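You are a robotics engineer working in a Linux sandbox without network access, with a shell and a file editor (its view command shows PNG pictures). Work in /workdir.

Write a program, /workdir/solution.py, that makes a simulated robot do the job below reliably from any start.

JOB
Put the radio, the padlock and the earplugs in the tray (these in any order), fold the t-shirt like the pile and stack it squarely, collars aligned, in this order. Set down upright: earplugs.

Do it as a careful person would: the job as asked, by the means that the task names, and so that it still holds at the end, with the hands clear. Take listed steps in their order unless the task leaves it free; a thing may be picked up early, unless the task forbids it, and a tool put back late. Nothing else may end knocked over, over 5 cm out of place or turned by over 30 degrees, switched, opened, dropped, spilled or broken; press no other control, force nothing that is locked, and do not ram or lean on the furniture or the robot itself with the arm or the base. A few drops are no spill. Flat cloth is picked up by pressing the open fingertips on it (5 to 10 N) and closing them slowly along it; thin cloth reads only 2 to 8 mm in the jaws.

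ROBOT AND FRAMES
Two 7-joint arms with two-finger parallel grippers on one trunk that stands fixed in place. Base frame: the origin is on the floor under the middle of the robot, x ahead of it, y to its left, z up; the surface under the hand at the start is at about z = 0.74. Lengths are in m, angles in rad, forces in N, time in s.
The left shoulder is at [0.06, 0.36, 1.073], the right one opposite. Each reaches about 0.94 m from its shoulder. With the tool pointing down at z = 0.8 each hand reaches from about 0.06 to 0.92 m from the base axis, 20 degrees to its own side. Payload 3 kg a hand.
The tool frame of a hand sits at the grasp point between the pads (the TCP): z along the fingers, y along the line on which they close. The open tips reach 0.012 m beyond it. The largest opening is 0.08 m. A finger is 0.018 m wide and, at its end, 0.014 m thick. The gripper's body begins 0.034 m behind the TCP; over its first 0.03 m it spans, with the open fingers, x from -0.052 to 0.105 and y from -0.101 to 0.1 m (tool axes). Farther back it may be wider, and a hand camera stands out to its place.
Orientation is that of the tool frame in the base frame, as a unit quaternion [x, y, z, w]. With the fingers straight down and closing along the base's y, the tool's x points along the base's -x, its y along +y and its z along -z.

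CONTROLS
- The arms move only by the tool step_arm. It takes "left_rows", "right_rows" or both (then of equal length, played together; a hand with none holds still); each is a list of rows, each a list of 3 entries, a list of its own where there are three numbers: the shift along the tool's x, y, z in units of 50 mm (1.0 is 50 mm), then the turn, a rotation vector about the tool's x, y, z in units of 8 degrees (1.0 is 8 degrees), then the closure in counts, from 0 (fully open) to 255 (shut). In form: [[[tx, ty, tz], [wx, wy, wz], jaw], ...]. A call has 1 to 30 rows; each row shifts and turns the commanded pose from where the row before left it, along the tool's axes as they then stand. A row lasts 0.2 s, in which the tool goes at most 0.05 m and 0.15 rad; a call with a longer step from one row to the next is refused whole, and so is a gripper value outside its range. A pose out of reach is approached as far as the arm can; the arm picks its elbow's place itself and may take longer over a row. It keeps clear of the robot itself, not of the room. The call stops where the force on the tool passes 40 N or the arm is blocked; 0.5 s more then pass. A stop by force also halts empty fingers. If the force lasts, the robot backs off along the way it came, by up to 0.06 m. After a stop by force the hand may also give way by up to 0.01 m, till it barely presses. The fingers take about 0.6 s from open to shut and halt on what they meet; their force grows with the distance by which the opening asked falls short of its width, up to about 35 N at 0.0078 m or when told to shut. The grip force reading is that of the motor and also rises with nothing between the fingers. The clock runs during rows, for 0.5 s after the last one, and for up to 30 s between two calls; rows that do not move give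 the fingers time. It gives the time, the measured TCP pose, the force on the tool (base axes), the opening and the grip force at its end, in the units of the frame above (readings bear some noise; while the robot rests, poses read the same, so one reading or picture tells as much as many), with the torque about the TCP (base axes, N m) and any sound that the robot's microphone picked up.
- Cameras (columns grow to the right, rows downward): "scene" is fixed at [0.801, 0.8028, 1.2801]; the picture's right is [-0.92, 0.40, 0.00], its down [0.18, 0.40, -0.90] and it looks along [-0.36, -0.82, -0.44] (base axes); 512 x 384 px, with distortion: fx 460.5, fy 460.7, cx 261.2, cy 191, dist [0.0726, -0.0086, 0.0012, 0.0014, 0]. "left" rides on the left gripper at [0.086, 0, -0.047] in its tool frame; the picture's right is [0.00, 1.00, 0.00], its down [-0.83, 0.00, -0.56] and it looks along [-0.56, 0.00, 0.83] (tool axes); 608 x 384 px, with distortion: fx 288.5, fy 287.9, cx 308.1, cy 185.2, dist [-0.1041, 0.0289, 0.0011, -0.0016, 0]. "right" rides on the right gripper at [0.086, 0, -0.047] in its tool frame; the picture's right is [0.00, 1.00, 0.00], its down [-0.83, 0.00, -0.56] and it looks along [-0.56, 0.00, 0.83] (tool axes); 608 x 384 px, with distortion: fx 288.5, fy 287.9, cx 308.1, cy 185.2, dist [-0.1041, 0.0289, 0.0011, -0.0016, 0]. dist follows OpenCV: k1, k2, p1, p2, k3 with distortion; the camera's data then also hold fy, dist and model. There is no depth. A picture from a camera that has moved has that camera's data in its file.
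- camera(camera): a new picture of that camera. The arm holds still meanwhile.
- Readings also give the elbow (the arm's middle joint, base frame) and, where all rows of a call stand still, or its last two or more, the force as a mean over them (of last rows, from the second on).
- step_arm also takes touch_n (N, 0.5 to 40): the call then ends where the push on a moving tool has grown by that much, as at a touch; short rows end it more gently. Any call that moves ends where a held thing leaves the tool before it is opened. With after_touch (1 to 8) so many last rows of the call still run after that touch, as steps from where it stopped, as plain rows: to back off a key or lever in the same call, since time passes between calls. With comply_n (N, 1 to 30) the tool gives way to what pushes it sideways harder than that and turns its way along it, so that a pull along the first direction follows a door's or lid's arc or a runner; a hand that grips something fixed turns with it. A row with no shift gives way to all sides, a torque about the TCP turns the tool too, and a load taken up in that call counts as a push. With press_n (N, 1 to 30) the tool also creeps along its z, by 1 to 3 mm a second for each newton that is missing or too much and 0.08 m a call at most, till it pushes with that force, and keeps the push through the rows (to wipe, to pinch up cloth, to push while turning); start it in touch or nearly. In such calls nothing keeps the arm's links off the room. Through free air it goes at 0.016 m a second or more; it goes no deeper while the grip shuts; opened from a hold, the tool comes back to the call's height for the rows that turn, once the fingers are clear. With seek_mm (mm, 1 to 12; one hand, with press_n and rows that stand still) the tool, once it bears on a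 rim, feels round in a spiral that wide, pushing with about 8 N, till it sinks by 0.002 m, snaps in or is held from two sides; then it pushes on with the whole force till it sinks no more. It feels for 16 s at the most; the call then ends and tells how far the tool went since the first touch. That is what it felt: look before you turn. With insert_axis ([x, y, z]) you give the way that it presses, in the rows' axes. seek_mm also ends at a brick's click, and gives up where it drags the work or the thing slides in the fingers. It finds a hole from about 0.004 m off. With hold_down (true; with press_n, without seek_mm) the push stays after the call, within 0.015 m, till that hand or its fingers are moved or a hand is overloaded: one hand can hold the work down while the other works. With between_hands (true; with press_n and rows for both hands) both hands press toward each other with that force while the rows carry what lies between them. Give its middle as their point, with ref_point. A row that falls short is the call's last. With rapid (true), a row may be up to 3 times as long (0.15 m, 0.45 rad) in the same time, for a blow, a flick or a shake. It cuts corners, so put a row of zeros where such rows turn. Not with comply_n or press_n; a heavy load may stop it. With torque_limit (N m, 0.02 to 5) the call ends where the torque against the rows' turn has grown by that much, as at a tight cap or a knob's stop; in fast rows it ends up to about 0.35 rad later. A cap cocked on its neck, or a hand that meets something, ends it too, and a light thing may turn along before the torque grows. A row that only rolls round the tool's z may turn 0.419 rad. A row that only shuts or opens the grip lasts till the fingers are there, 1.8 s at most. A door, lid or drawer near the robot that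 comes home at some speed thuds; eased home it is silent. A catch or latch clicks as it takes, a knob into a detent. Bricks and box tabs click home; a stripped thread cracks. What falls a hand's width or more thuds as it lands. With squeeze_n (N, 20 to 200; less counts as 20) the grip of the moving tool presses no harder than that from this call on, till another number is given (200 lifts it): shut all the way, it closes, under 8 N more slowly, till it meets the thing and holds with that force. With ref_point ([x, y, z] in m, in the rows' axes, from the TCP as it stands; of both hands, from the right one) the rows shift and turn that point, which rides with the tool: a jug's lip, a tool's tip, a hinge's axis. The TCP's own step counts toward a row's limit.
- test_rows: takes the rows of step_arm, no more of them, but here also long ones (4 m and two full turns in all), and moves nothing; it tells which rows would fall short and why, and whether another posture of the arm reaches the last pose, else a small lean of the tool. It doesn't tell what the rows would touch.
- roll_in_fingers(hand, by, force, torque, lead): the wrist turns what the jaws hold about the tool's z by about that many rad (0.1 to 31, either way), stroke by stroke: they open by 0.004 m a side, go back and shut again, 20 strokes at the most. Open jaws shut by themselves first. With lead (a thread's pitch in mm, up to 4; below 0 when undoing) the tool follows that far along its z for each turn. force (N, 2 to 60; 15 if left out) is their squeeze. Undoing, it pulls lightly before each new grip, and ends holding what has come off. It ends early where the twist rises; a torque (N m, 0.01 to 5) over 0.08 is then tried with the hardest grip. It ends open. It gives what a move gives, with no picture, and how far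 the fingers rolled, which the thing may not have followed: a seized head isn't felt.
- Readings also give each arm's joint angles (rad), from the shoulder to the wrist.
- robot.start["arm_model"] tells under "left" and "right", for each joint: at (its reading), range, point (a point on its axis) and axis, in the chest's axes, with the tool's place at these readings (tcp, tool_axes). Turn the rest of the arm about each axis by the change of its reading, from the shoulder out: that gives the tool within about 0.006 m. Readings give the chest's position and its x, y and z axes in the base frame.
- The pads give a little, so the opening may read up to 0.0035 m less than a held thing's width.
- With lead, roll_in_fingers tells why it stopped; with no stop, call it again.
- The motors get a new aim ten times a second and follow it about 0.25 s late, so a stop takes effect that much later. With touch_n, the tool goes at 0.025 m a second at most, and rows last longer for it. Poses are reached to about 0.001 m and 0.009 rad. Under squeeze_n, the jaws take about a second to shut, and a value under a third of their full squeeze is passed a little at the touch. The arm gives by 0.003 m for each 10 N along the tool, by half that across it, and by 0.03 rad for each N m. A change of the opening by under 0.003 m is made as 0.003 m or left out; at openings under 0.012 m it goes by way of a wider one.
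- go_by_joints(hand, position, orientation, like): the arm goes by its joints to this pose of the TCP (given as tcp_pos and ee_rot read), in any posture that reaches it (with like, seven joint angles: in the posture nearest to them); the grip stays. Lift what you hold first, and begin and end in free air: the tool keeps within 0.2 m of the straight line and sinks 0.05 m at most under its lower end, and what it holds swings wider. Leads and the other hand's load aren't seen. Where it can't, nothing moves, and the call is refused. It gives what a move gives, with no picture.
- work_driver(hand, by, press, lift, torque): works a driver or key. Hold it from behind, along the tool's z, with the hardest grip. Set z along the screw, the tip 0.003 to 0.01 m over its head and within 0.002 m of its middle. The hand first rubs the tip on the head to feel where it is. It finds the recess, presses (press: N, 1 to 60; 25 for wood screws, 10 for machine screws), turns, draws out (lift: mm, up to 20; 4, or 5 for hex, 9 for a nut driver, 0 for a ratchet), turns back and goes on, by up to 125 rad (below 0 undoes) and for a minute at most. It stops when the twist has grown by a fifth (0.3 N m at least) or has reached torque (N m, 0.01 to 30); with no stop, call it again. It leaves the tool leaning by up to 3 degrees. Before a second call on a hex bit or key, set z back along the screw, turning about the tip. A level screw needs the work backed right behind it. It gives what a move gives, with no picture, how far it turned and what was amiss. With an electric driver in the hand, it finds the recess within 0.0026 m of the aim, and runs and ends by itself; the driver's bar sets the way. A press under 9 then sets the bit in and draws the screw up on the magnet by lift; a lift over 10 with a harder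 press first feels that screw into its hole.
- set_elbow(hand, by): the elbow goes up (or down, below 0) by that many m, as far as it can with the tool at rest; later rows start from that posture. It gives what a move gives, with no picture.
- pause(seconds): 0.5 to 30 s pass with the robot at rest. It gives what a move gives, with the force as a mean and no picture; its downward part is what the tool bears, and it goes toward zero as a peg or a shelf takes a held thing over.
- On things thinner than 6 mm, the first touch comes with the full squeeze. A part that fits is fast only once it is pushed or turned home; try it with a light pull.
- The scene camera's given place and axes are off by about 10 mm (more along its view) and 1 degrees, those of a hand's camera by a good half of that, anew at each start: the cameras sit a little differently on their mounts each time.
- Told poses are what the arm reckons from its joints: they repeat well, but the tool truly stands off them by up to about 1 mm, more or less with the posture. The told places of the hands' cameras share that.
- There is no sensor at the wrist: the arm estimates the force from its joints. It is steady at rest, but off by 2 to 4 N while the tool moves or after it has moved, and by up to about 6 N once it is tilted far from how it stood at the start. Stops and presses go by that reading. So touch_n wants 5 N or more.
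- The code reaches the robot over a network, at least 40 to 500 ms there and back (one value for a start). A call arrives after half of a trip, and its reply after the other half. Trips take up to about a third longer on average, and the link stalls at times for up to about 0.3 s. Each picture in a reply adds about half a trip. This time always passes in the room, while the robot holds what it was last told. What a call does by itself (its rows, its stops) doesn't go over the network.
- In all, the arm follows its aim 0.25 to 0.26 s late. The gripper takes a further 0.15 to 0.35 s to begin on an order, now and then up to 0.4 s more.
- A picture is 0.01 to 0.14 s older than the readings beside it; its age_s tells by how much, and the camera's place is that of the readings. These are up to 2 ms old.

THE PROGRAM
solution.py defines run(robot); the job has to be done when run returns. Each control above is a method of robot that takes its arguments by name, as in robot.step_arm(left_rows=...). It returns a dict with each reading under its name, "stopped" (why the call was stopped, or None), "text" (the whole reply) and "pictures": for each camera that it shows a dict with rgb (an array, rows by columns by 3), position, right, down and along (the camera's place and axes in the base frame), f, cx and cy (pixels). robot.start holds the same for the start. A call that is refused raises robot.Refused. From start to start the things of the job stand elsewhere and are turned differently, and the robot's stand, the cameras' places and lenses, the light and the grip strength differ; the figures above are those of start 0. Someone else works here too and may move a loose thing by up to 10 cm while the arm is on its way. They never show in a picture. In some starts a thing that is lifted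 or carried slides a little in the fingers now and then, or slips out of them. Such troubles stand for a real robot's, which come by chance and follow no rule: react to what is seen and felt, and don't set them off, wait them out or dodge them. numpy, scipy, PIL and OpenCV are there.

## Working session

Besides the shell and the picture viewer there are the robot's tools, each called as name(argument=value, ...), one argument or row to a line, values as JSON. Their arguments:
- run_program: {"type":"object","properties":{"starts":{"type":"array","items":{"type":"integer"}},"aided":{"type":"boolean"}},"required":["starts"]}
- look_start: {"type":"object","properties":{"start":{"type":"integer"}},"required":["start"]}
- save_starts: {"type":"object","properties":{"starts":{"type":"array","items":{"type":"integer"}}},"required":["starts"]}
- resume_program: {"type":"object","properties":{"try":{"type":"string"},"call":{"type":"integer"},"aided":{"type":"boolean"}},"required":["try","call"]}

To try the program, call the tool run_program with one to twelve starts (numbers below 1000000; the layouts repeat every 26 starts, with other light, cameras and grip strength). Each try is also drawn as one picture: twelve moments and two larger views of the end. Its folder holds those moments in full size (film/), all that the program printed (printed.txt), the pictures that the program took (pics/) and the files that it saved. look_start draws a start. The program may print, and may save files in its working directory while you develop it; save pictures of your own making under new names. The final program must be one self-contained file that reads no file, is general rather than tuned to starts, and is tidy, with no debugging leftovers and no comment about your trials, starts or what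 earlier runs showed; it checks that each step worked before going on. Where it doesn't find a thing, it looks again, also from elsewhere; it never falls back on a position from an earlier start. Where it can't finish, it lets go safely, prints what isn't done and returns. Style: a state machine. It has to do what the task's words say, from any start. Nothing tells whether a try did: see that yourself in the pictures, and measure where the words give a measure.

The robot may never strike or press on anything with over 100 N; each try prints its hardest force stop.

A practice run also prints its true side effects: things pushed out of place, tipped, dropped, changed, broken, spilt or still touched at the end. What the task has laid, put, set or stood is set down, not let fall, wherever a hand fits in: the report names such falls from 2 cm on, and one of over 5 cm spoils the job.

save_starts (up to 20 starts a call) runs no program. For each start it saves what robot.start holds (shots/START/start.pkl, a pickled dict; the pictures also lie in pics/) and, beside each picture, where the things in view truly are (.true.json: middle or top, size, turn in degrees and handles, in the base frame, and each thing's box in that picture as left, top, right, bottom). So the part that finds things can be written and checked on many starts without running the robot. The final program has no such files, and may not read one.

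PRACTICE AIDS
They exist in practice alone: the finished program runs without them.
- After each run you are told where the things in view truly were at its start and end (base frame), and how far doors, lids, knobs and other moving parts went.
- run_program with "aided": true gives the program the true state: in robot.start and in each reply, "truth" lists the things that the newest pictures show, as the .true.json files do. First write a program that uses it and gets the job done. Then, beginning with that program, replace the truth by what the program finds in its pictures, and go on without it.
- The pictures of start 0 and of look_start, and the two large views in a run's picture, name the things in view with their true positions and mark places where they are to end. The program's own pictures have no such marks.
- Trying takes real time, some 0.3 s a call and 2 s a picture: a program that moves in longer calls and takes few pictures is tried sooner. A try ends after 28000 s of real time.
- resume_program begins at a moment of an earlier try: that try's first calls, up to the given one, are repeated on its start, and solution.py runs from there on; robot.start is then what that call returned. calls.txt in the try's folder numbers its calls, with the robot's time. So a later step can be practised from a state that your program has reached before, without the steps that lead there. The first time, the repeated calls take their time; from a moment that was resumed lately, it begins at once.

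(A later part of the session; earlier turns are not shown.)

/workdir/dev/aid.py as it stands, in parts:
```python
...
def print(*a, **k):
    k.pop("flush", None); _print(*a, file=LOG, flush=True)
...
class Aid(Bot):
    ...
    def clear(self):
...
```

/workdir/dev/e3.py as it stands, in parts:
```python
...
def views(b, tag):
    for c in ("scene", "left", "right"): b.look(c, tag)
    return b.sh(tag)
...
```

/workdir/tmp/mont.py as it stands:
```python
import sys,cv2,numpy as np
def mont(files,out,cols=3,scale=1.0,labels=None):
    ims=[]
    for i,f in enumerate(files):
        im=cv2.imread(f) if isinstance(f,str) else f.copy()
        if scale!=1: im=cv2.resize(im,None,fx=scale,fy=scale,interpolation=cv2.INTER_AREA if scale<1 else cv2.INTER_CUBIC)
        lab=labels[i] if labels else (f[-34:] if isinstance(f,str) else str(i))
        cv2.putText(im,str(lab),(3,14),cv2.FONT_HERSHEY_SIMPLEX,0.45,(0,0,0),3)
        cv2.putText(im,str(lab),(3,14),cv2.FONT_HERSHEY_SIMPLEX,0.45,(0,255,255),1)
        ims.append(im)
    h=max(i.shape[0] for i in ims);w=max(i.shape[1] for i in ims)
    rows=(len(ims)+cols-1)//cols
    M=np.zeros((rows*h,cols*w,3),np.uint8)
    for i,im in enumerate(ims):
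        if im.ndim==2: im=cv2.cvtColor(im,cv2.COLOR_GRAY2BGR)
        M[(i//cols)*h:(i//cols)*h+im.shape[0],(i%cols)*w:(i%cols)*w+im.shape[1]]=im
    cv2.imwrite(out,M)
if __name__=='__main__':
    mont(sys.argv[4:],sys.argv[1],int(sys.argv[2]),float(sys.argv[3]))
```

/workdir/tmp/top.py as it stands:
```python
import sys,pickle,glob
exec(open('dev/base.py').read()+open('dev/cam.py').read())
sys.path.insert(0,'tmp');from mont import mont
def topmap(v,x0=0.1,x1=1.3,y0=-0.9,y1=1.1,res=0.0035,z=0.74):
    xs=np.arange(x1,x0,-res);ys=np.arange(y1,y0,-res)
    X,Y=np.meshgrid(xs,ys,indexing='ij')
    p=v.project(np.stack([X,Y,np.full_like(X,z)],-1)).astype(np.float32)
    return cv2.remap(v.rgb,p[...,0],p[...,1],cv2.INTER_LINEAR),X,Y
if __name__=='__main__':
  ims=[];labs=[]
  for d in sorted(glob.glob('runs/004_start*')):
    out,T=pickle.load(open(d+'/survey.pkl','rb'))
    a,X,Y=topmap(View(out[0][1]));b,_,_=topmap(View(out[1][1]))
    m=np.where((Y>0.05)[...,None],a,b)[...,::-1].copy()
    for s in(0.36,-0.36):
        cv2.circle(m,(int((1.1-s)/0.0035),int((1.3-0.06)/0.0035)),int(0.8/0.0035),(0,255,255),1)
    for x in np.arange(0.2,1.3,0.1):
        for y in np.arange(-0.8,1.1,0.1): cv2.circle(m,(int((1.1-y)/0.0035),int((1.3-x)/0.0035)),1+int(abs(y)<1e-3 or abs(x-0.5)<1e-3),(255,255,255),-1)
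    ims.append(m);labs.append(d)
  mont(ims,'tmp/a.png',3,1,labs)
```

View /workdir/tmp/a.png

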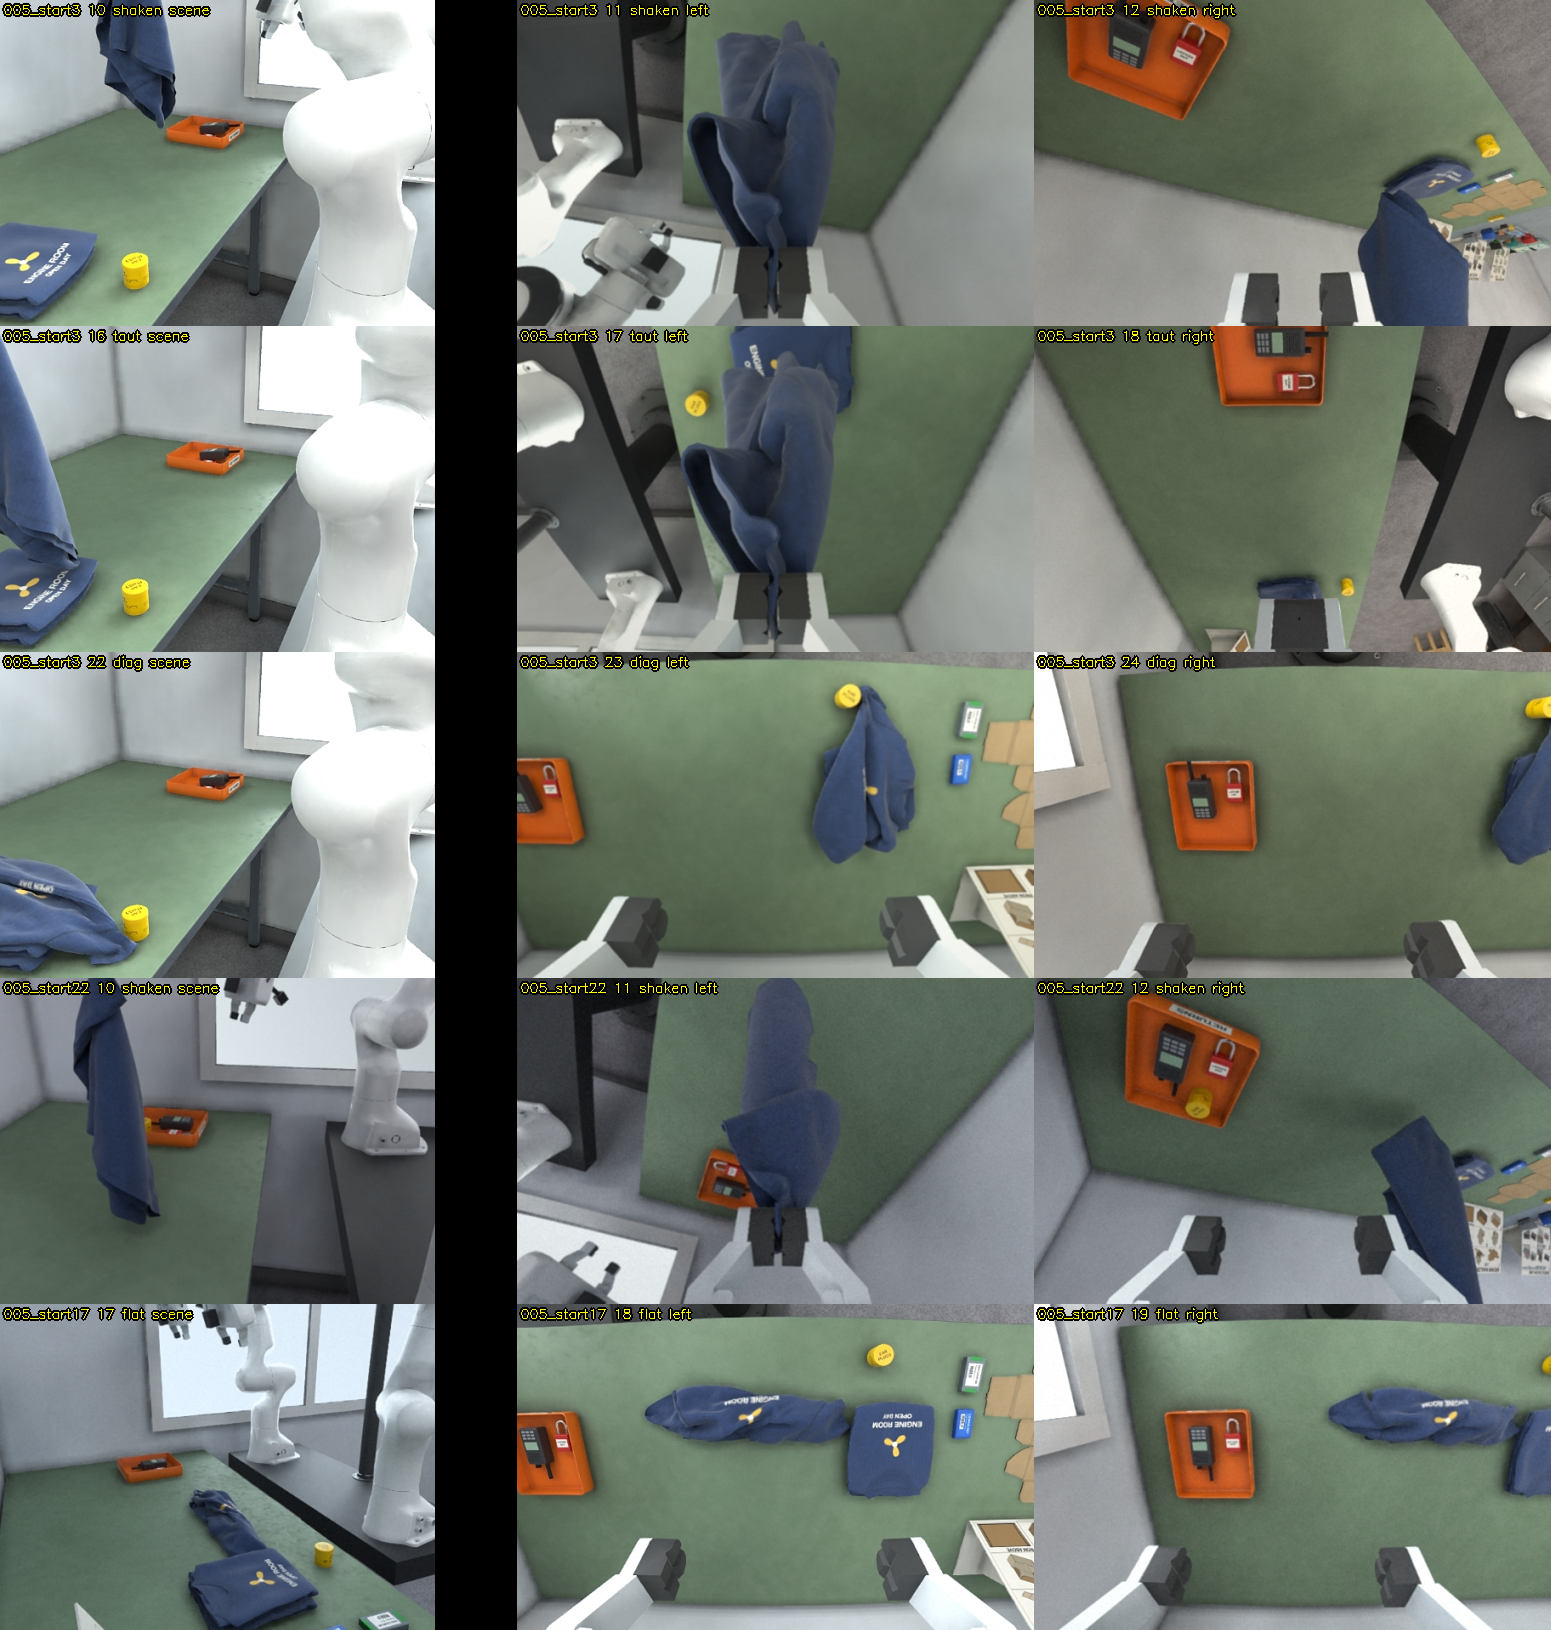

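```bash
cd /workdir; python3 - <<'E'
import json,glob,pickle,os
TR={}
def add(n,ts):
    T=TR.setdefault(n%26,{})
    for t in ts:
        k=t['name']
        if k=='folded blue t-shirt': k='pile_top' if t['centre'][2]>0.76 else 'pile_low'
        T.setdefault(k,t)
for f in glob.glob('shots/*/pics/*.true.json'): add(int(f.split('/')[1]),json.load(open(f))['things'])
for d in glob.glob('runs/004_start*'):
    out,T=pickle.load(open(d+'/survey.pkl','rb'))
    for o in out: add(int(d.split('start')[1]),o[2]['truth'])
for n,T in sorted(TR.items()):
    if 'tray' not in T and 'shirt tray' in T:
        s=T['shirt tray'];T['tray']=dict(centre=s['top'][:2]+[0.76],yaw=s['yaw'])
    print(n,T.get('tray',{}).get('centre'),[ (T[k]['centre'][:2],T[k]['yaw']) for k in('pile_top','pile_low') if k in T])
pickle.dump(TR,open('tmp/truth.pkl','wb'))
E
sed -i "s/^    T={t\['name'\]:t for o in out.*/    T=pickle.load(open('tmp\/truth.pkl','rb'))[int(d.split('start')[1])]/" tmp/col.py; python3 tmp/col.py
```

```text
0 [0.74, -0.4, 0.76] [([0.784, 0.326], -72.0), ([0.793, 0.34], -74.0)]
1 [0.69, -0.45, 0.76] [([0.652, 0.3], -98.0), ([0.661, 0.295], -101.0)]
2 [0.69, -0.4, 0.76] [([0.688, 0.446], -106.0), ([0.697, 0.445], -108.0)]
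3 [0.64, -0.4, 0.76] [([0.623, 0.425], -78.0), ([0.633, 0.437], -80.0)]
4 [0.74, -0.4, 0.76] [([0.753, 0.442], -64.0), ([0.76, 0.45], -67.0)]
5 [0.69, -0.35, 0.76] [([0.686, 0.529], -74.0), ([0.696, 0.542], -76.0)]
6 [0.69, -0.35, 0.76] [([0.78, 0.406], -65.0), ([0.788, 0.414], -67.0)]
7 [0.69, -0.35, 0.76] [([0.657, 0.434], -75.0), ([0.667, 0.447], -78.0)]
8 [0.74, -0.45, 0.76] [([0.752, 0.402], -90.0), ([0.76, 0.405], -92.0)]
9 [0.69, -0.65, 0.76] [([0.685, 0.224], -92.0), ([0.694, 0.225], -95.0)]
10 [0.69, -0.35, 0.76] [([0.618, 0.471], -103.0), ([0.627, 0.469], -105.0)]
11 [0.69, -0.35, 0.76] [([0.756, 0.391], -83.0), ([0.768, 0.4], -86.0)]
12 [0.54, -0.4, 0.76] [([0.601, 0.466], -88.0), ([0.61, 0.471], -90.0)]
13 [0.69, -0.35, 0.76] [([0.585, 0.47], -83.0), ([0.597, 0.48], -85.0)]
14 [0.69, -0.35, 0.76] []
15 [0.619, -0.356, 0.76] [([0.772, 0.467], -84.0), ([0.784, 0.476], -87.0)]
16 [0.64, -0.4, 0.76] []
17 [0.54, -0.4, 0.76] [([0.539, 0.471], -88.0), ([0.548, 0.477], -90.0)]
18 [0.79, -0.5, 0.76] [([0.815, 0.321], -112.0), ([0.825, 0.324], -114.0)]
19 [0.79, -0.35, 0.76] [([0.847, 0.517], -76.0)]
20 [0.69, -0.45, 0.76] [([0.637, 0.309], -94.0), ([0.646, 0.308], -96.0)]
21 [0.877, 0.24, 0.76] [([0.313, 0.815], -12.0), ([0.31, 0.825], -15.0)]
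22 [0.64, -0.35, 0.76] []
23 [0.69, -0.5, 0.76] []
24 [0.69, -0.45, 0.76] [([0.699, 0.409], -100.0)]
25 [0.59, -0.55, 0.76] [([0.542, 0.312], -77.0), ([0.552, 0.325], -80.0)]
ref 23 [-0.23 -0.24  4.13] [-0.16 -0.18  4.56] [-0.11 -0.13  4.72]
sd 23 [0.01 0.01 0.11] [0.02 0.02 0.15] [0.02 0.03 0.2 ]
tray 21 [ 0.88 -0.9  -0.34] [ 0.91 -0.75 -0.16] [ 0.95 -0.58 -0.07]
ear 21 [ 0.3  -1.41 -0.  ] [ 0.35 -1.06  0.19] [ 0.39 -0.59  0.44]
heap 22 [-0.08  0.51 -0.68] [-0.05  0.55 -0.36] [-0.03  0.58 -0.21]
floor 15 [ 0.13  0.2  -0.62] [ 0.15  0.22 -0.22] [0.16 0.24 0.24]
radio 21 [ 0.03  0.14 -0.67] [ 0.13  0.23 -0.51] [ 0.15  0.25 -0.04]
wall 14 [ 0.01 -0.   -0.12] [0.15 0.2  0.35] [0.18 0.21 0.54]
```

View /workdir/tmp/a.png

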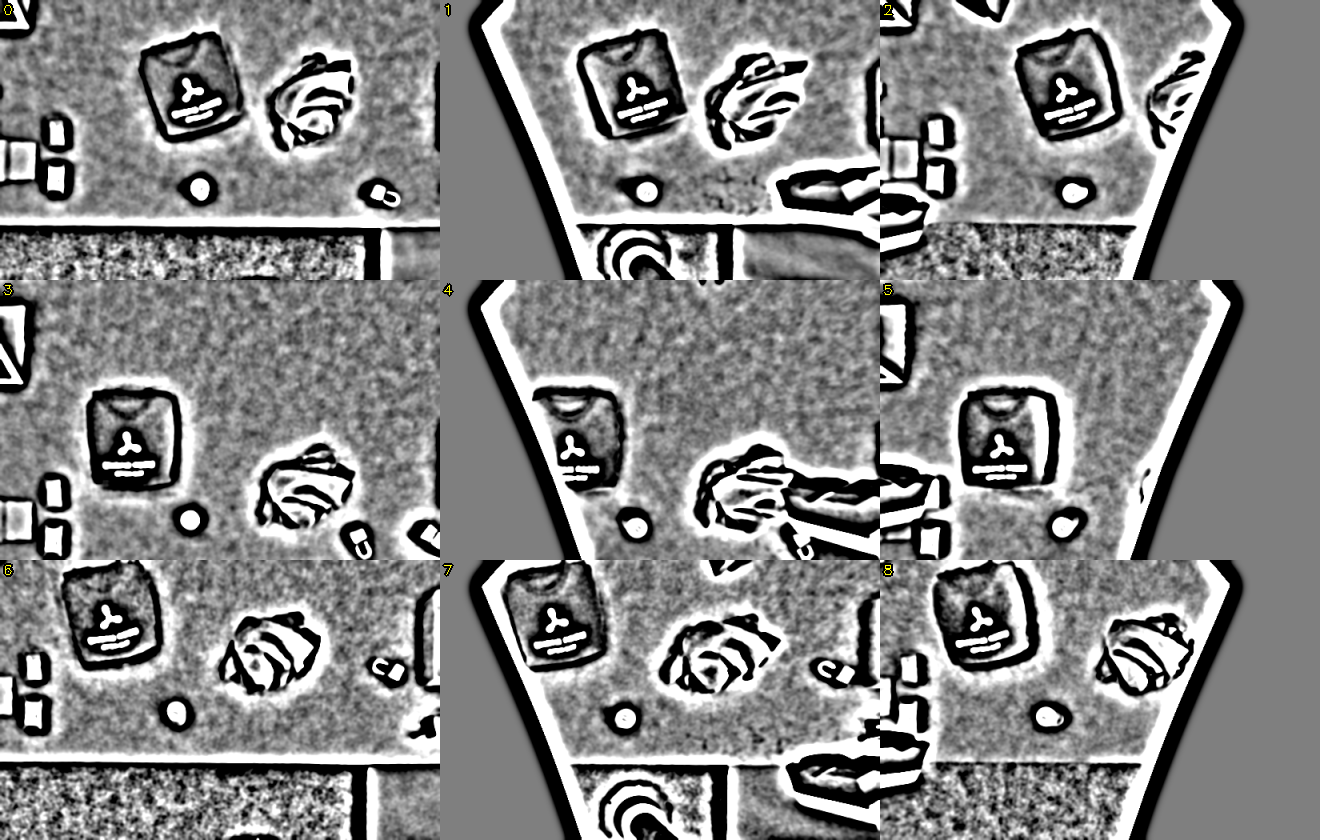

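```bash
cd /workdir; mkdir -p src; cat > src/a_head.py <<'E'
"""Put the radio, padlock and earplugs in the tray, then fold the t-shirt and stack it on the pile."""
import itertools
import math
import time

import cv2
import numpy as np
from scipy import ndimage
from scipy.optimize import least_squares, minimize
from scipy.spatial.transform import Rotation

HANDS = ("left", "right")
SIDE = {"left": 1.0, "right": -1.0}
TABLE_Z = 0.74
UP = np.array([0.0, 0.0, 1.0])
FINGERS_DOWN = np.diag([-1.0, 1.0, -1.0])
QUARTER = math.pi / 2


class Trouble(Exception):
    """A step could not be carried out."""


# ---------------------------------------------------------------- geometry

def turn(vector):
    """Rotation matrix of a rotation vector."""
    x, y, z = vector
    angle = math.sqrt(x * x + y * y + z * z)
    if angle < 1e-9:
        return np.eye(3)
    k = np.array([[0.0, -z, y], [z, 0.0, -x], [-y, x, 0.0]]) / angle
    return np.eye(3) + math.sin(angle) * k + (1 - math.cos(angle)) * (k @ k)


def turn_vector(matrix):
    return Rotation.from_matrix(matrix).as_rotvec()


def wrap(angle, period=2 * math.pi):
    return (angle + period / 2) % period - period / 2


def heading(angle):
    return np.array([math.cos(angle), math.sin(angle)])


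def angle_of(v):
    return math.atan2(v[1], v[0])


def unit(v):
    return np.asarray(v, float) / max(np.linalg.norm(v), 1e-9)


def left_of(v):
    return np.array([-v[1], v[0]])


def at(xy, height):
    """The point over xy at a height above the table."""
    return np.array([xy[0], xy[1], TABLE_Z + height])


def tool(yaw=0.0, pitch=0.0, roll=0.0):
    """Fingers down, the camera looking along yaw; pitch swings the fingers the way it looks, roll to its left."""
    return turn((0, 0, yaw)) @ turn((0, -pitch, 0)) @ turn((roll, 0, 0)) @ FINGERS_DOWN


def disk(radius):
    r = max(1, int(round(radius)))
    return cv2.getStructuringElement(cv2.MORPH_ELLIPSE, (2 * r + 1, 2 * r + 1))


def opened(mask, radius):
    return cv2.morphologyEx(mask.astype(np.uint8), cv2.MORPH_OPEN, disk(radius)) > 0


def closed(mask, radius):
    return cv2.morphologyEx(mask.astype(np.uint8), cv2.MORPH_CLOSE, disk(radius)) > 0


def grown(mask, radius):
    return cv2.dilate(mask.astype(np.uint8), disk(radius)) > 0


def shrunk(mask, radius):
    return cv2.erode(mask.astype(np.uint8), disk(radius)) > 0


def blobs(mask, least=1):
    """The connected parts of a mask with at least so many pixels, largest first."""
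    count, labels, stats, _ = cv2.connectedComponentsWithStats(mask.astype(np.uint8))
    order = sorted(range(1, count), key=lambda i: -stats[i, cv2.CC_STAT_AREA])
    return [labels == i for i in order if stats[i, cv2.CC_STAT_AREA] >= least]

E
cat > src/b_view.py <<'E'

# ---------------------------------------------------------------- pictures

class Grid:
    """A top view of a patch of table: rows run along x, columns along y."""

    def __init__(self, low, high, step):
        self.low, self.step = np.array(low, float), step
        xs, ys = (np.arange(low[i], high[i], step) for i in (0, 1))
        self.xy = np.stack(np.meshgrid(xs, ys, indexing="ij"), -1)
        self.shape = self.xy.shape[:2]

    @classmethod
    def around(cls, centre, half, step):
        return cls(np.asarray(centre) - half, np.asarray(centre) + half, step)

    def cell(self, xy):
        return (np.asarray(xy) - self.low) / self.step

    def read(self, field, xy, outside=0.0):
        cells = np.moveaxis(self.cell(xy).reshape(-1, 2), -1, 0)
        values = ndimage.map_coordinates(field.astype(np.float32, copy=False), cells, order=1, cval=outside)
        return values.reshape(np.shape(xy)[:-1])

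    def area(self, mask):
        return float(mask.sum()) * self.step ** 2

    def fill(self, polygon):
        mask = np.zeros(self.shape, np.uint8)
        cv2.fillPoly(mask, [np.round(self.cell(polygon)[:, ::-1] * 16).astype(np.int32)], 1, shift=4)
        return mask > 0

    def outline(self, mask):
        """The outer contour of a blob, anticlockwise, as table coordinates."""
        found, _ = cv2.findContours(mask.astype(np.uint8), cv2.RETR_EXTERNAL, cv2.CHAIN_APPROX_NONE)
        points = self.low + max(found, key=len)[:, 0, ::-1] * self.step
        return points if cv2.contourArea(points.astype(np.float32), True) > 0 else points[::-1]

    def depth(self, mask):
        """Signed distance to the mask's border, positive inside."""
        inside = cv2.distanceTransform(mask.astype(np.uint8), cv2.DIST_L2, 5)
        outside = cv2.distanceTransform((~mask).astype(np.uint8), cv2.DIST_L2, 5)
        return np.clip(np.where(mask, inside - 0.5, 0.5 - outside) * self.step, -2, 2).astype(np.float32)


class View:
    """A hand camera's picture with its lens model and its colours relative to the table's green."""

    def __init__(self, picture, hand, gap=0.08, green=None):
        self.hand = hand
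        self.rgb = np.ascontiguousarray(picture["rgb"])
        u, _, vt = np.linalg.svd(np.array([picture[k] for k in ("right", "down", "along")], float).T)
        self.told = np.array(picture["position"], float), u @ vt
        self.mount(np.zeros(6))
        self.lens = np.array([[picture["f"], 0, picture["cx"]],
                              [0, picture.get("fy", picture["f"]), picture["cy"]], [0, 0, 1.0]])
        self.dist = np.array(picture.get("dist", np.zeros(5)), float)
        self.clear = ~self.fingers(gap)
        self.colour = self.log_colour(self.rgb)
        self.green = self.table_colour(green)

    def mount(self, error):
        """Apply the shift and turn by which the camera sits off its told place."""
        self.position = self.told[0] + self.told[1] @ error[:3]
        self.axes = self.told[1] @ turn(error[3:])

    def fingers(self, gap):
        mask = np.zeros(self.rgb.shape[:2], np.uint8)
        mount = np.array([[0, -0.827, -0.562], [1, 0, 0], [0, -0.562, 0.827]])
        for side in (-1, 1):
            corners = [(x, side * (gap / 2 + y), z) for x in (-0.017, 0.017)
                       for y, z in ((-0.007, 0.018), (0.022, 0.018), (-0.007, -0.015), (0.02, -0.04), (0.047, -0.04))]
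            rays = (np.array(corners) - (0.086, 0, -0.047)) @ mount
            cv2.fillConvexPoly(mask, cv2.convexHull(self.pixels(rays).astype(np.int32)), 1)
        return mask > 0

    @staticmethod
    def log_colour(rgb):
        """Red over green, blue over green and brightness, all as logarithms."""
        log = np.log(cv2.GaussianBlur(rgb.astype(np.float32), (0, 0), 0.8) + 4)
        return np.stack([log[..., 0] - log[..., 1], log[..., 2] - log[..., 1], log.mean(-1)], -1)

    def table_colour(self, fallback):
        red, blue = self.colour[..., 0], self.colour[..., 1]
        guess = self.clear & (red < -0.06) & (red > -0.4) & (blue < -0.06) & (blue > -0.45)
        if guess.sum() < 4000:
            return np.array([-0.16, -0.18, 4.5]) if fallback is None else fallback
        return np.median(self.colour[guess], 0)

    def pixels(self, rays):
        depth = np.maximum(rays[..., 2], 1e-3)
        x, y = rays[..., 0] / depth, rays[..., 1] / depth
        r2 = np.minimum(x * x + y * y, 3.0)
        k1, k2, p1, p2, k3 = self.dist
        gain = 1 + r2 * (k1 + r2 * (k2 + r2 * k3))
        u = x * gain + 2 * p1 * x * y + p2 * (r2 + 2 * x * x)
        v = y * gain + p1 * (r2 + 2 * y * y) + 2 * p2 * x * y
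        return np.stack([u * self.lens[0, 0] + self.lens[0, 2], v * self.lens[1, 1] + self.lens[1, 2]], -1)

    def project(self, points):
        rays = (np.asarray(points, float) - self.position) @ self.axes
        pixels = self.pixels(rays)
        pixels[rays[..., 2] < 0.4 * np.linalg.norm(rays, axis=-1)] = -1000
        return pixels

    def top(self, grid, height=0.0):
        """The picture as seen from above, as if everything lay at one height."""
        return Top(self, grid, height)


class Top:
    """A view laid onto a grid, with masks of the colours that matter."""

    def __init__(self, view, grid, height):
        self.view, self.grid, self.height = view, grid, height
        points = np.dstack([grid.xy, np.full(grid.shape, TABLE_Z + height)])
        pixels = view.project(points).astype(np.float32)
        self.seen = cv2.remap(view.clear.astype(np.float32), pixels, None, cv2.INTER_LINEAR) > 0.99
        colour = cv2.remap(view.colour, pixels, None, cv2.INTER_LINEAR) - view.green.astype(np.float32)
        self.redness, self.blueness, self.light = np.moveaxis(colour, -1, 0)

    @property
    def table(self):
        return self.seen & (np.abs(self.redness) < 0.085) & (np.abs(self.blueness) < 0.11)

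    @property
    def blue(self):
        return self.seen & (self.blueness - self.redness > 0.27) & (self.blueness > 0.25)

    @property
    def orange(self):
        return self.seen & (self.redness > 0.55) & (self.blueness < -0.2)

    @property
    def red(self):
        return self.seen & (self.redness > 0.6) & (self.blueness > -0.05)

    @property
    def yellow(self):
        return self.seen & (self.redness > 0.17) & (self.redness < 0.55) & (self.blueness < -0.3)

    @property
    def grey(self):
        return (self.seen & (self.blueness > 0.1) & (self.redness > 0.04) & (self.redness < 0.4)
                & (self.blueness - self.redness < 0.22))


def table_pattern(top):
    """The faint mottling of the bare table, and where it can be seen."""
    bare = shrunk(closed(top.table, 1), 5)
    weight = bare.astype(np.float32)

    def mean(sigma):
        return cv2.GaussianBlur(top.light * weight, (0, 0), sigma) / (cv2.GaussianBlur(weight, (0, 0), sigma) + 1e-4)

    fine = mean(1.0) - 2 * mean(5.0) + mean(7.0)
    return np.clip(fine, -0.015, 0.015) * weight, bare


def calibrate(views, grid):
    """Find how each hand's camera sits off its told place, by matching the table's mottling between views."""
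    patterns = [table_pattern(v.top(grid)) for v in views]
    size, slack, matches = 32, 9, []
    for (i, (first, first_ok)), (j, (second, second_ok)) in itertools.combinations(enumerate(patterns), 2):
        both = first_ok & second_ok
        for r in range(slack, grid.shape[0] - size - slack, size // 2):
            for c in range(slack, grid.shape[1] - size - slack, size // 2):
                if both[r:r + size, c:c + size].mean() < 0.7:
                    continue
                score = cv2.matchTemplate(second[r - slack:r + size + slack, c - slack:c + size + slack],
                                          first[r:r + size, c:c + size], cv2.TM_CCOEFF_NORMED)
                a, b = np.unravel_index(score.argmax(), score.shape)
                if score[a, b] < 0.4 or not (0 < a < 2 * slack and 0 < b < 2 * slack):
                    continue
                peak = [(lo - hi) / (2 * (lo + hi - 2 * score[a, b]) - 1e-9)
                        for lo, hi in ((score[a - 1, b], score[a + 1, b]), (score[a, b - 1], score[a, b + 1]))]
                here = grid.xy[r, c] + (size - 1) / 2 * grid.step
                matches.append((i, j, *here, *(here + (np.array([a, b]) - slack + peak) * grid.step), score[a, b]))
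    if len(matches) < 12:
        return {h: np.zeros(6) for h in HANDS}
    matches = np.array(matches)
    pairs = matches[:, :2].astype(int)
    spots = np.dstack([matches[:, 2:6].reshape(-1, 2, 2), np.full(pairs.shape, TABLE_Z)])
    origins, frames = np.array([v.position for v in views]), np.array([v.axes for v in views])
    rays = np.einsum("nka,nkab->nkb", spots - origins[pairs], frames[pairs])
    spread = np.tile([0.004] * 3 + [0.008] * 3, 2)

    def misfit(x):
        error = dict(zip(HANDS, (x * spread).reshape(2, 6)))
        origin = np.array([v.told[0] + v.told[1] @ error[v.hand][:3] for v in views])[pairs]
        way = np.einsum("nkab,nkb->nka", np.array([v.told[1] @ turn(error[v.hand][3:]) for v in views])[pairs], rays)
        hits = origin[..., :2] + way[..., :2] * ((TABLE_Z - origin[..., 2]) / way[..., 2])[..., None]
        gap = (hits[:, 0] - hits[:, 1]) / 0.0015
        return np.r_[(gap * matches[:, 6:] / (1 + (gap ** 2).sum(1, keepdims=True)) ** 0.3).ravel(), 0.7 * x]

    x = least_squares(misfit, np.zeros(12), loss="soft_l1").x
    return dict(zip(HANDS, (x * spread).reshape(2, 6)))

E
cat > tmp/L.py <<'E'
import glob,pickle,sys,os
sys.path.insert(0,'/workdir/tmp')
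from mont import mont
exec(''.join(open(f).read() for f in sorted(glob.glob('/workdir/src/*.py'))))
np.set_printoptions(precision=3,suppress=True,linewidth=170)
TR=pickle.load(open('/workdir/tmp/truth.pkl','rb'))
def toprgb(v,g,h=0.0,gain=1.0):
    p=v.project(np.dstack([g.xy,np.full(g.shape,TABLE_Z+h)])).astype(np.float32)
    m=cv2.remap(v.rgb,p,None,cv2.INTER_LINEAR)[...,::-1]
    return cv2.convertScaleAbs(np.ascontiguousarray(m[::-1,::-1]),alpha=gain)
def px(g,xy):
    c=g.cell(np.asarray(xy)[...,:2]);return np.stack([g.shape[1]-1-c[...,1],g.shape[0]-1-c[...,0]],-1).round().astype(np.int32)
def dot(im,g,xy,col=(0,0,255),r=3):
    for p in px(g,xy).reshape(-1,2): cv2.circle(im,tuple(map(int,p)),r,col,-1)
def poly(im,g,xy,col=(0,255,255),closed_=True): cv2.polylines(im,[px(g,xy)],closed_,col,1)
E
cat > tmp/cal.py <<'E'
from L import *
CAL={}
for d in sorted(glob.glob('runs/004_start*')):
    n=int(d.split('start')[1]);out,_=pickle.load(open(d+'/survey.pkl','rb'))
    st=pickle.load(open(f'shots/{n}/start.pkl','rb'))
    V=[View(p,h) for h,p,_ in out]+[View(st['pictures'][h],h) for h in HANDS]
    def errs():
        E=[]
        for v in V:
            t=TR[n]['tray'];g=Grid.around(t['centre'][:2],0.2,0.001);T=v.top(g,0.04)
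            t=TR[n].get('pile_top')
            if not t: continue
            g=Grid.around(t['centre'][:2],0.06,0.0005);T=v.top(g,0.040)
            if T.seen.all() :
                m=opened(T.seen&(T.blueness<-0.1)&(T.redness>0.15),2)
                if m.sum()>1000:
                    e=g.xy[m].mean(0)-t['centre'][:2];a=math.radians(t['yaw']);E.append([e@heading(a),e@heading(a+QUARTER)])
        return np.array(E)*1000
    e0=errs();t0=time.time();c=calibrate(V,Grid((0.2,-0.8),(1.2,0.9),0.003));t1=time.time()-t0
    for v in V: v.mount(c[v.hand])
    e1=errs();CAL[n]=c
    print(n,f'{t1:.1f}s',len(e0),*([e0.mean(0),e0.std(0),'->',e1.mean(0),e1.std(0)] if len(e0) else []),np.round(c['left']*1000),np.round(c['right']*1000))
pickle.dump(CAL,open('tmp/cal.pkl','wb'))
im=V[0].rgb.copy();im[~V[0].clear]//=2;im2=V[1].rgb.copy();im2[~V[1].clear]//=2
mont([im,im2],'tmp/a.png',2,0.7)
E
PYTHONPATH=tmp python3 tmp/cal.py
```

```text
Traceback (most recent call last):
  File "/workdir/tmp/cal.py", line 1, in <module>
    from L import *
  File "/workdir/tmp/L.py", line 3, in <module>
    from mont import mont
  File "/workdir/tmp/mont.py", line 1, in <module>
    import sys,cv2,numpy as np
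ModuleNotFoundError: No module named 'cv2'
```

```bash
cd /workdir; echo $PYTHONPATH; python3 tmp/cal.py
```

```text
0 0.9s 5 [ -3.279 -29.796] [5.622 3.158] -> [ -4.149 -25.405] [2.748 1.916] [ 0.  6. -4.  0. -0.  0.] [-2. -0. -7.  0.  0.  0.]
1 1.1s 5 [ -2.565 -19.38 ] [2.67 7.86] -> [ -3.976 -18.731] [1.729 3.065] [ 2.  3.  2.  0.  0. -0.] [  6. -10.   2.   0.   0.   0.]
12 1.1s 3 [ -4.594 -24.011] [3.753 2.343] -> [ -3.079 -21.856] [0.808 1.547] [ 1.  3.  5. -0.  0.  0.] [ 2.  3. -1.  0.  0.  0.]
15 0.8s 5 [  0.384 -29.227] [8.025 2.735] -> [ -4.97  -25.092] [1.834 1.751] [-1.  3. -8. -0.  0. -0.] [  1.   2. -16.   0.   0.   0.]
17 1.2s 1 [ -9.67 -27.41] [0. 0.] -> [ -6.439 -25.007] [0. 0.] [-4.  3. -1. -0.  0. -0.] [ 3. -4. -0.  0.  0.  0.]
18 0.7s 4 [ -5.605 -26.804] [6.16  3.209] -> [ -2.064 -26.178] [2.171 1.537] [-8.  1. -1.  0.  0.  0.] [0. 5. 4. 0. 0. 0.]
19 0.7s 2 [  4.695 -18.091] [5.327 7.266] -> [ -2.938 -20.653] [2.144 3.559] [ 0. -3. -4. -0. -0.  0.] [  3.  -9. -10.   0.   0.   0.]
21 0.6s 0 [  3. -12.  -3.   0.  -0.   0.] [ 3. -0. -2.  0.  0.  0.]
25 1.0s 4 [ -5.897 -22.182] [4.812 4.187] -> [ -5.135 -21.289] [2.425 1.268] [ 3.  6. -5.  0. -0. -0.] [ 0. -3.  9.  0.  0.  0.]
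5 0.9s 3 [ -2.704 -26.934] [0.404 2.898] -> [ -0.709 -28.362] [1.922 0.766] [ 3. -1. 10. -0.  0.  0.] [-5.  9. -4.  0.  0.  0.]
6 0.8s 4 [ -3.396 -33.571] [4.963 2.99 ] -> [ -6.267 -28.318] [1.997 3.118] [ 6.  4. -7.  0.  0.  0.] [-1.  1. -6.  0.  0.  0.]
9 0.8s 5 [ -9.143 -22.449] [1.656 3.868] -> [ -5.514 -24.214] [3.377 1.16 ] [-5. -6. -0.  0.  0. -0.] [-7. -3. -2.  0.  0.  0.]
```

```bash
cd /workdir; sed -i 's/if angle < 1e-9:/if angle < 1e-15:/' src/a_head.py; python3 tmp/cal.py
```

```text
0 1.3s 5 [ -3.279 -29.796] [5.622 3.158] -> [ -5.784 -26.029] [1.983 1.235] [ -5.  -6.  -4. -17.   8.  -3.] [ -1.   2. -10.   2.   0.  -4.]
1 0.9s 5 [ -2.565 -19.38 ] [2.67 7.86] -> [ -2.547 -21.188] [1.963 1.05 ] [-2. -2.  4. -7.  5.  2.] [  4.  -5.   3.   8.   6. -10.]
12 1.0s 3 [ -4.594 -24.011] [3.753 2.343] -> [ -2.889 -23.115] [0.974 1.274] [ 1.  1.  5. -3.  0. -8.] [-6.  2.  0. -2. 12.  8.]
15 1.3s 5 [  0.384 -29.227] [8.025 2.735] -> [ -3.966 -25.905] [1.586 0.995] [-7.  0. -8. -4.  6.  4.] [ -4.  -1. -12.  -4.   7.  -3.]
17 1.8s 1 [ -9.67 -27.41] [0. 0.] -> [ -5.425 -24.206] [0. 0.] [ 1.  1.  1. -2. -8.  0.] [ 7. -3. -1.  2. -6. -1.]
18 1.0s 4 [ -5.605 -26.804] [6.16  3.209] -> [ -2.799 -24.837] [1.841 1.486] [-4.  0. -2. -2. -7. -2.] [-1.  2.  4. -4. -1.  8.]
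19 1.0s 2 [  4.695 -18.091] [5.327 7.266] -> [ -5.784 -24.932] [1.218 0.408] [ 5. -4. -3. -1. -6. -9.] [  3.  -5. -11.   3.   2. -12.]
21 0.7s 0 [-4. -5. -4. 10. 11.  1.] [ 2.  2. -3.  3.  0. -2.]
25 1.0s 4 [ -5.897 -22.182] [4.812 4.187] -> [ -4.871 -22.18 ] [1.651 1.282] [  2.   0.  -5.  -9.   4. -12.] [-0. -3.  8. -1.  2. -5.]
5 0.9s 3 [ -2.704 -26.934] [0.404 2.898] -> [ -0.826 -25.473] [1.286 0.47 ] [2. 2. 9. 4. 1. 8.] [ -4.  -6.   2. -22.  -1.   6.]
6 0.8s 4 [ -3.396 -33.571] [4.963 2.99 ] -> [ -2.801 -26.78 ] [1.612 1.364] [ 2.  1. -8. -7.  4.  9.] [ 1.  0. -5.  0. -6. 11.]
9 0.8s 5 [ -9.143 -22.449] [1.656 3.868] -> [ -5.551 -23.504] [2.506 0.906] [-2. -1.  0.  7. -5.  1.] [-5. -1. -2.  2. -2.  2.]
```

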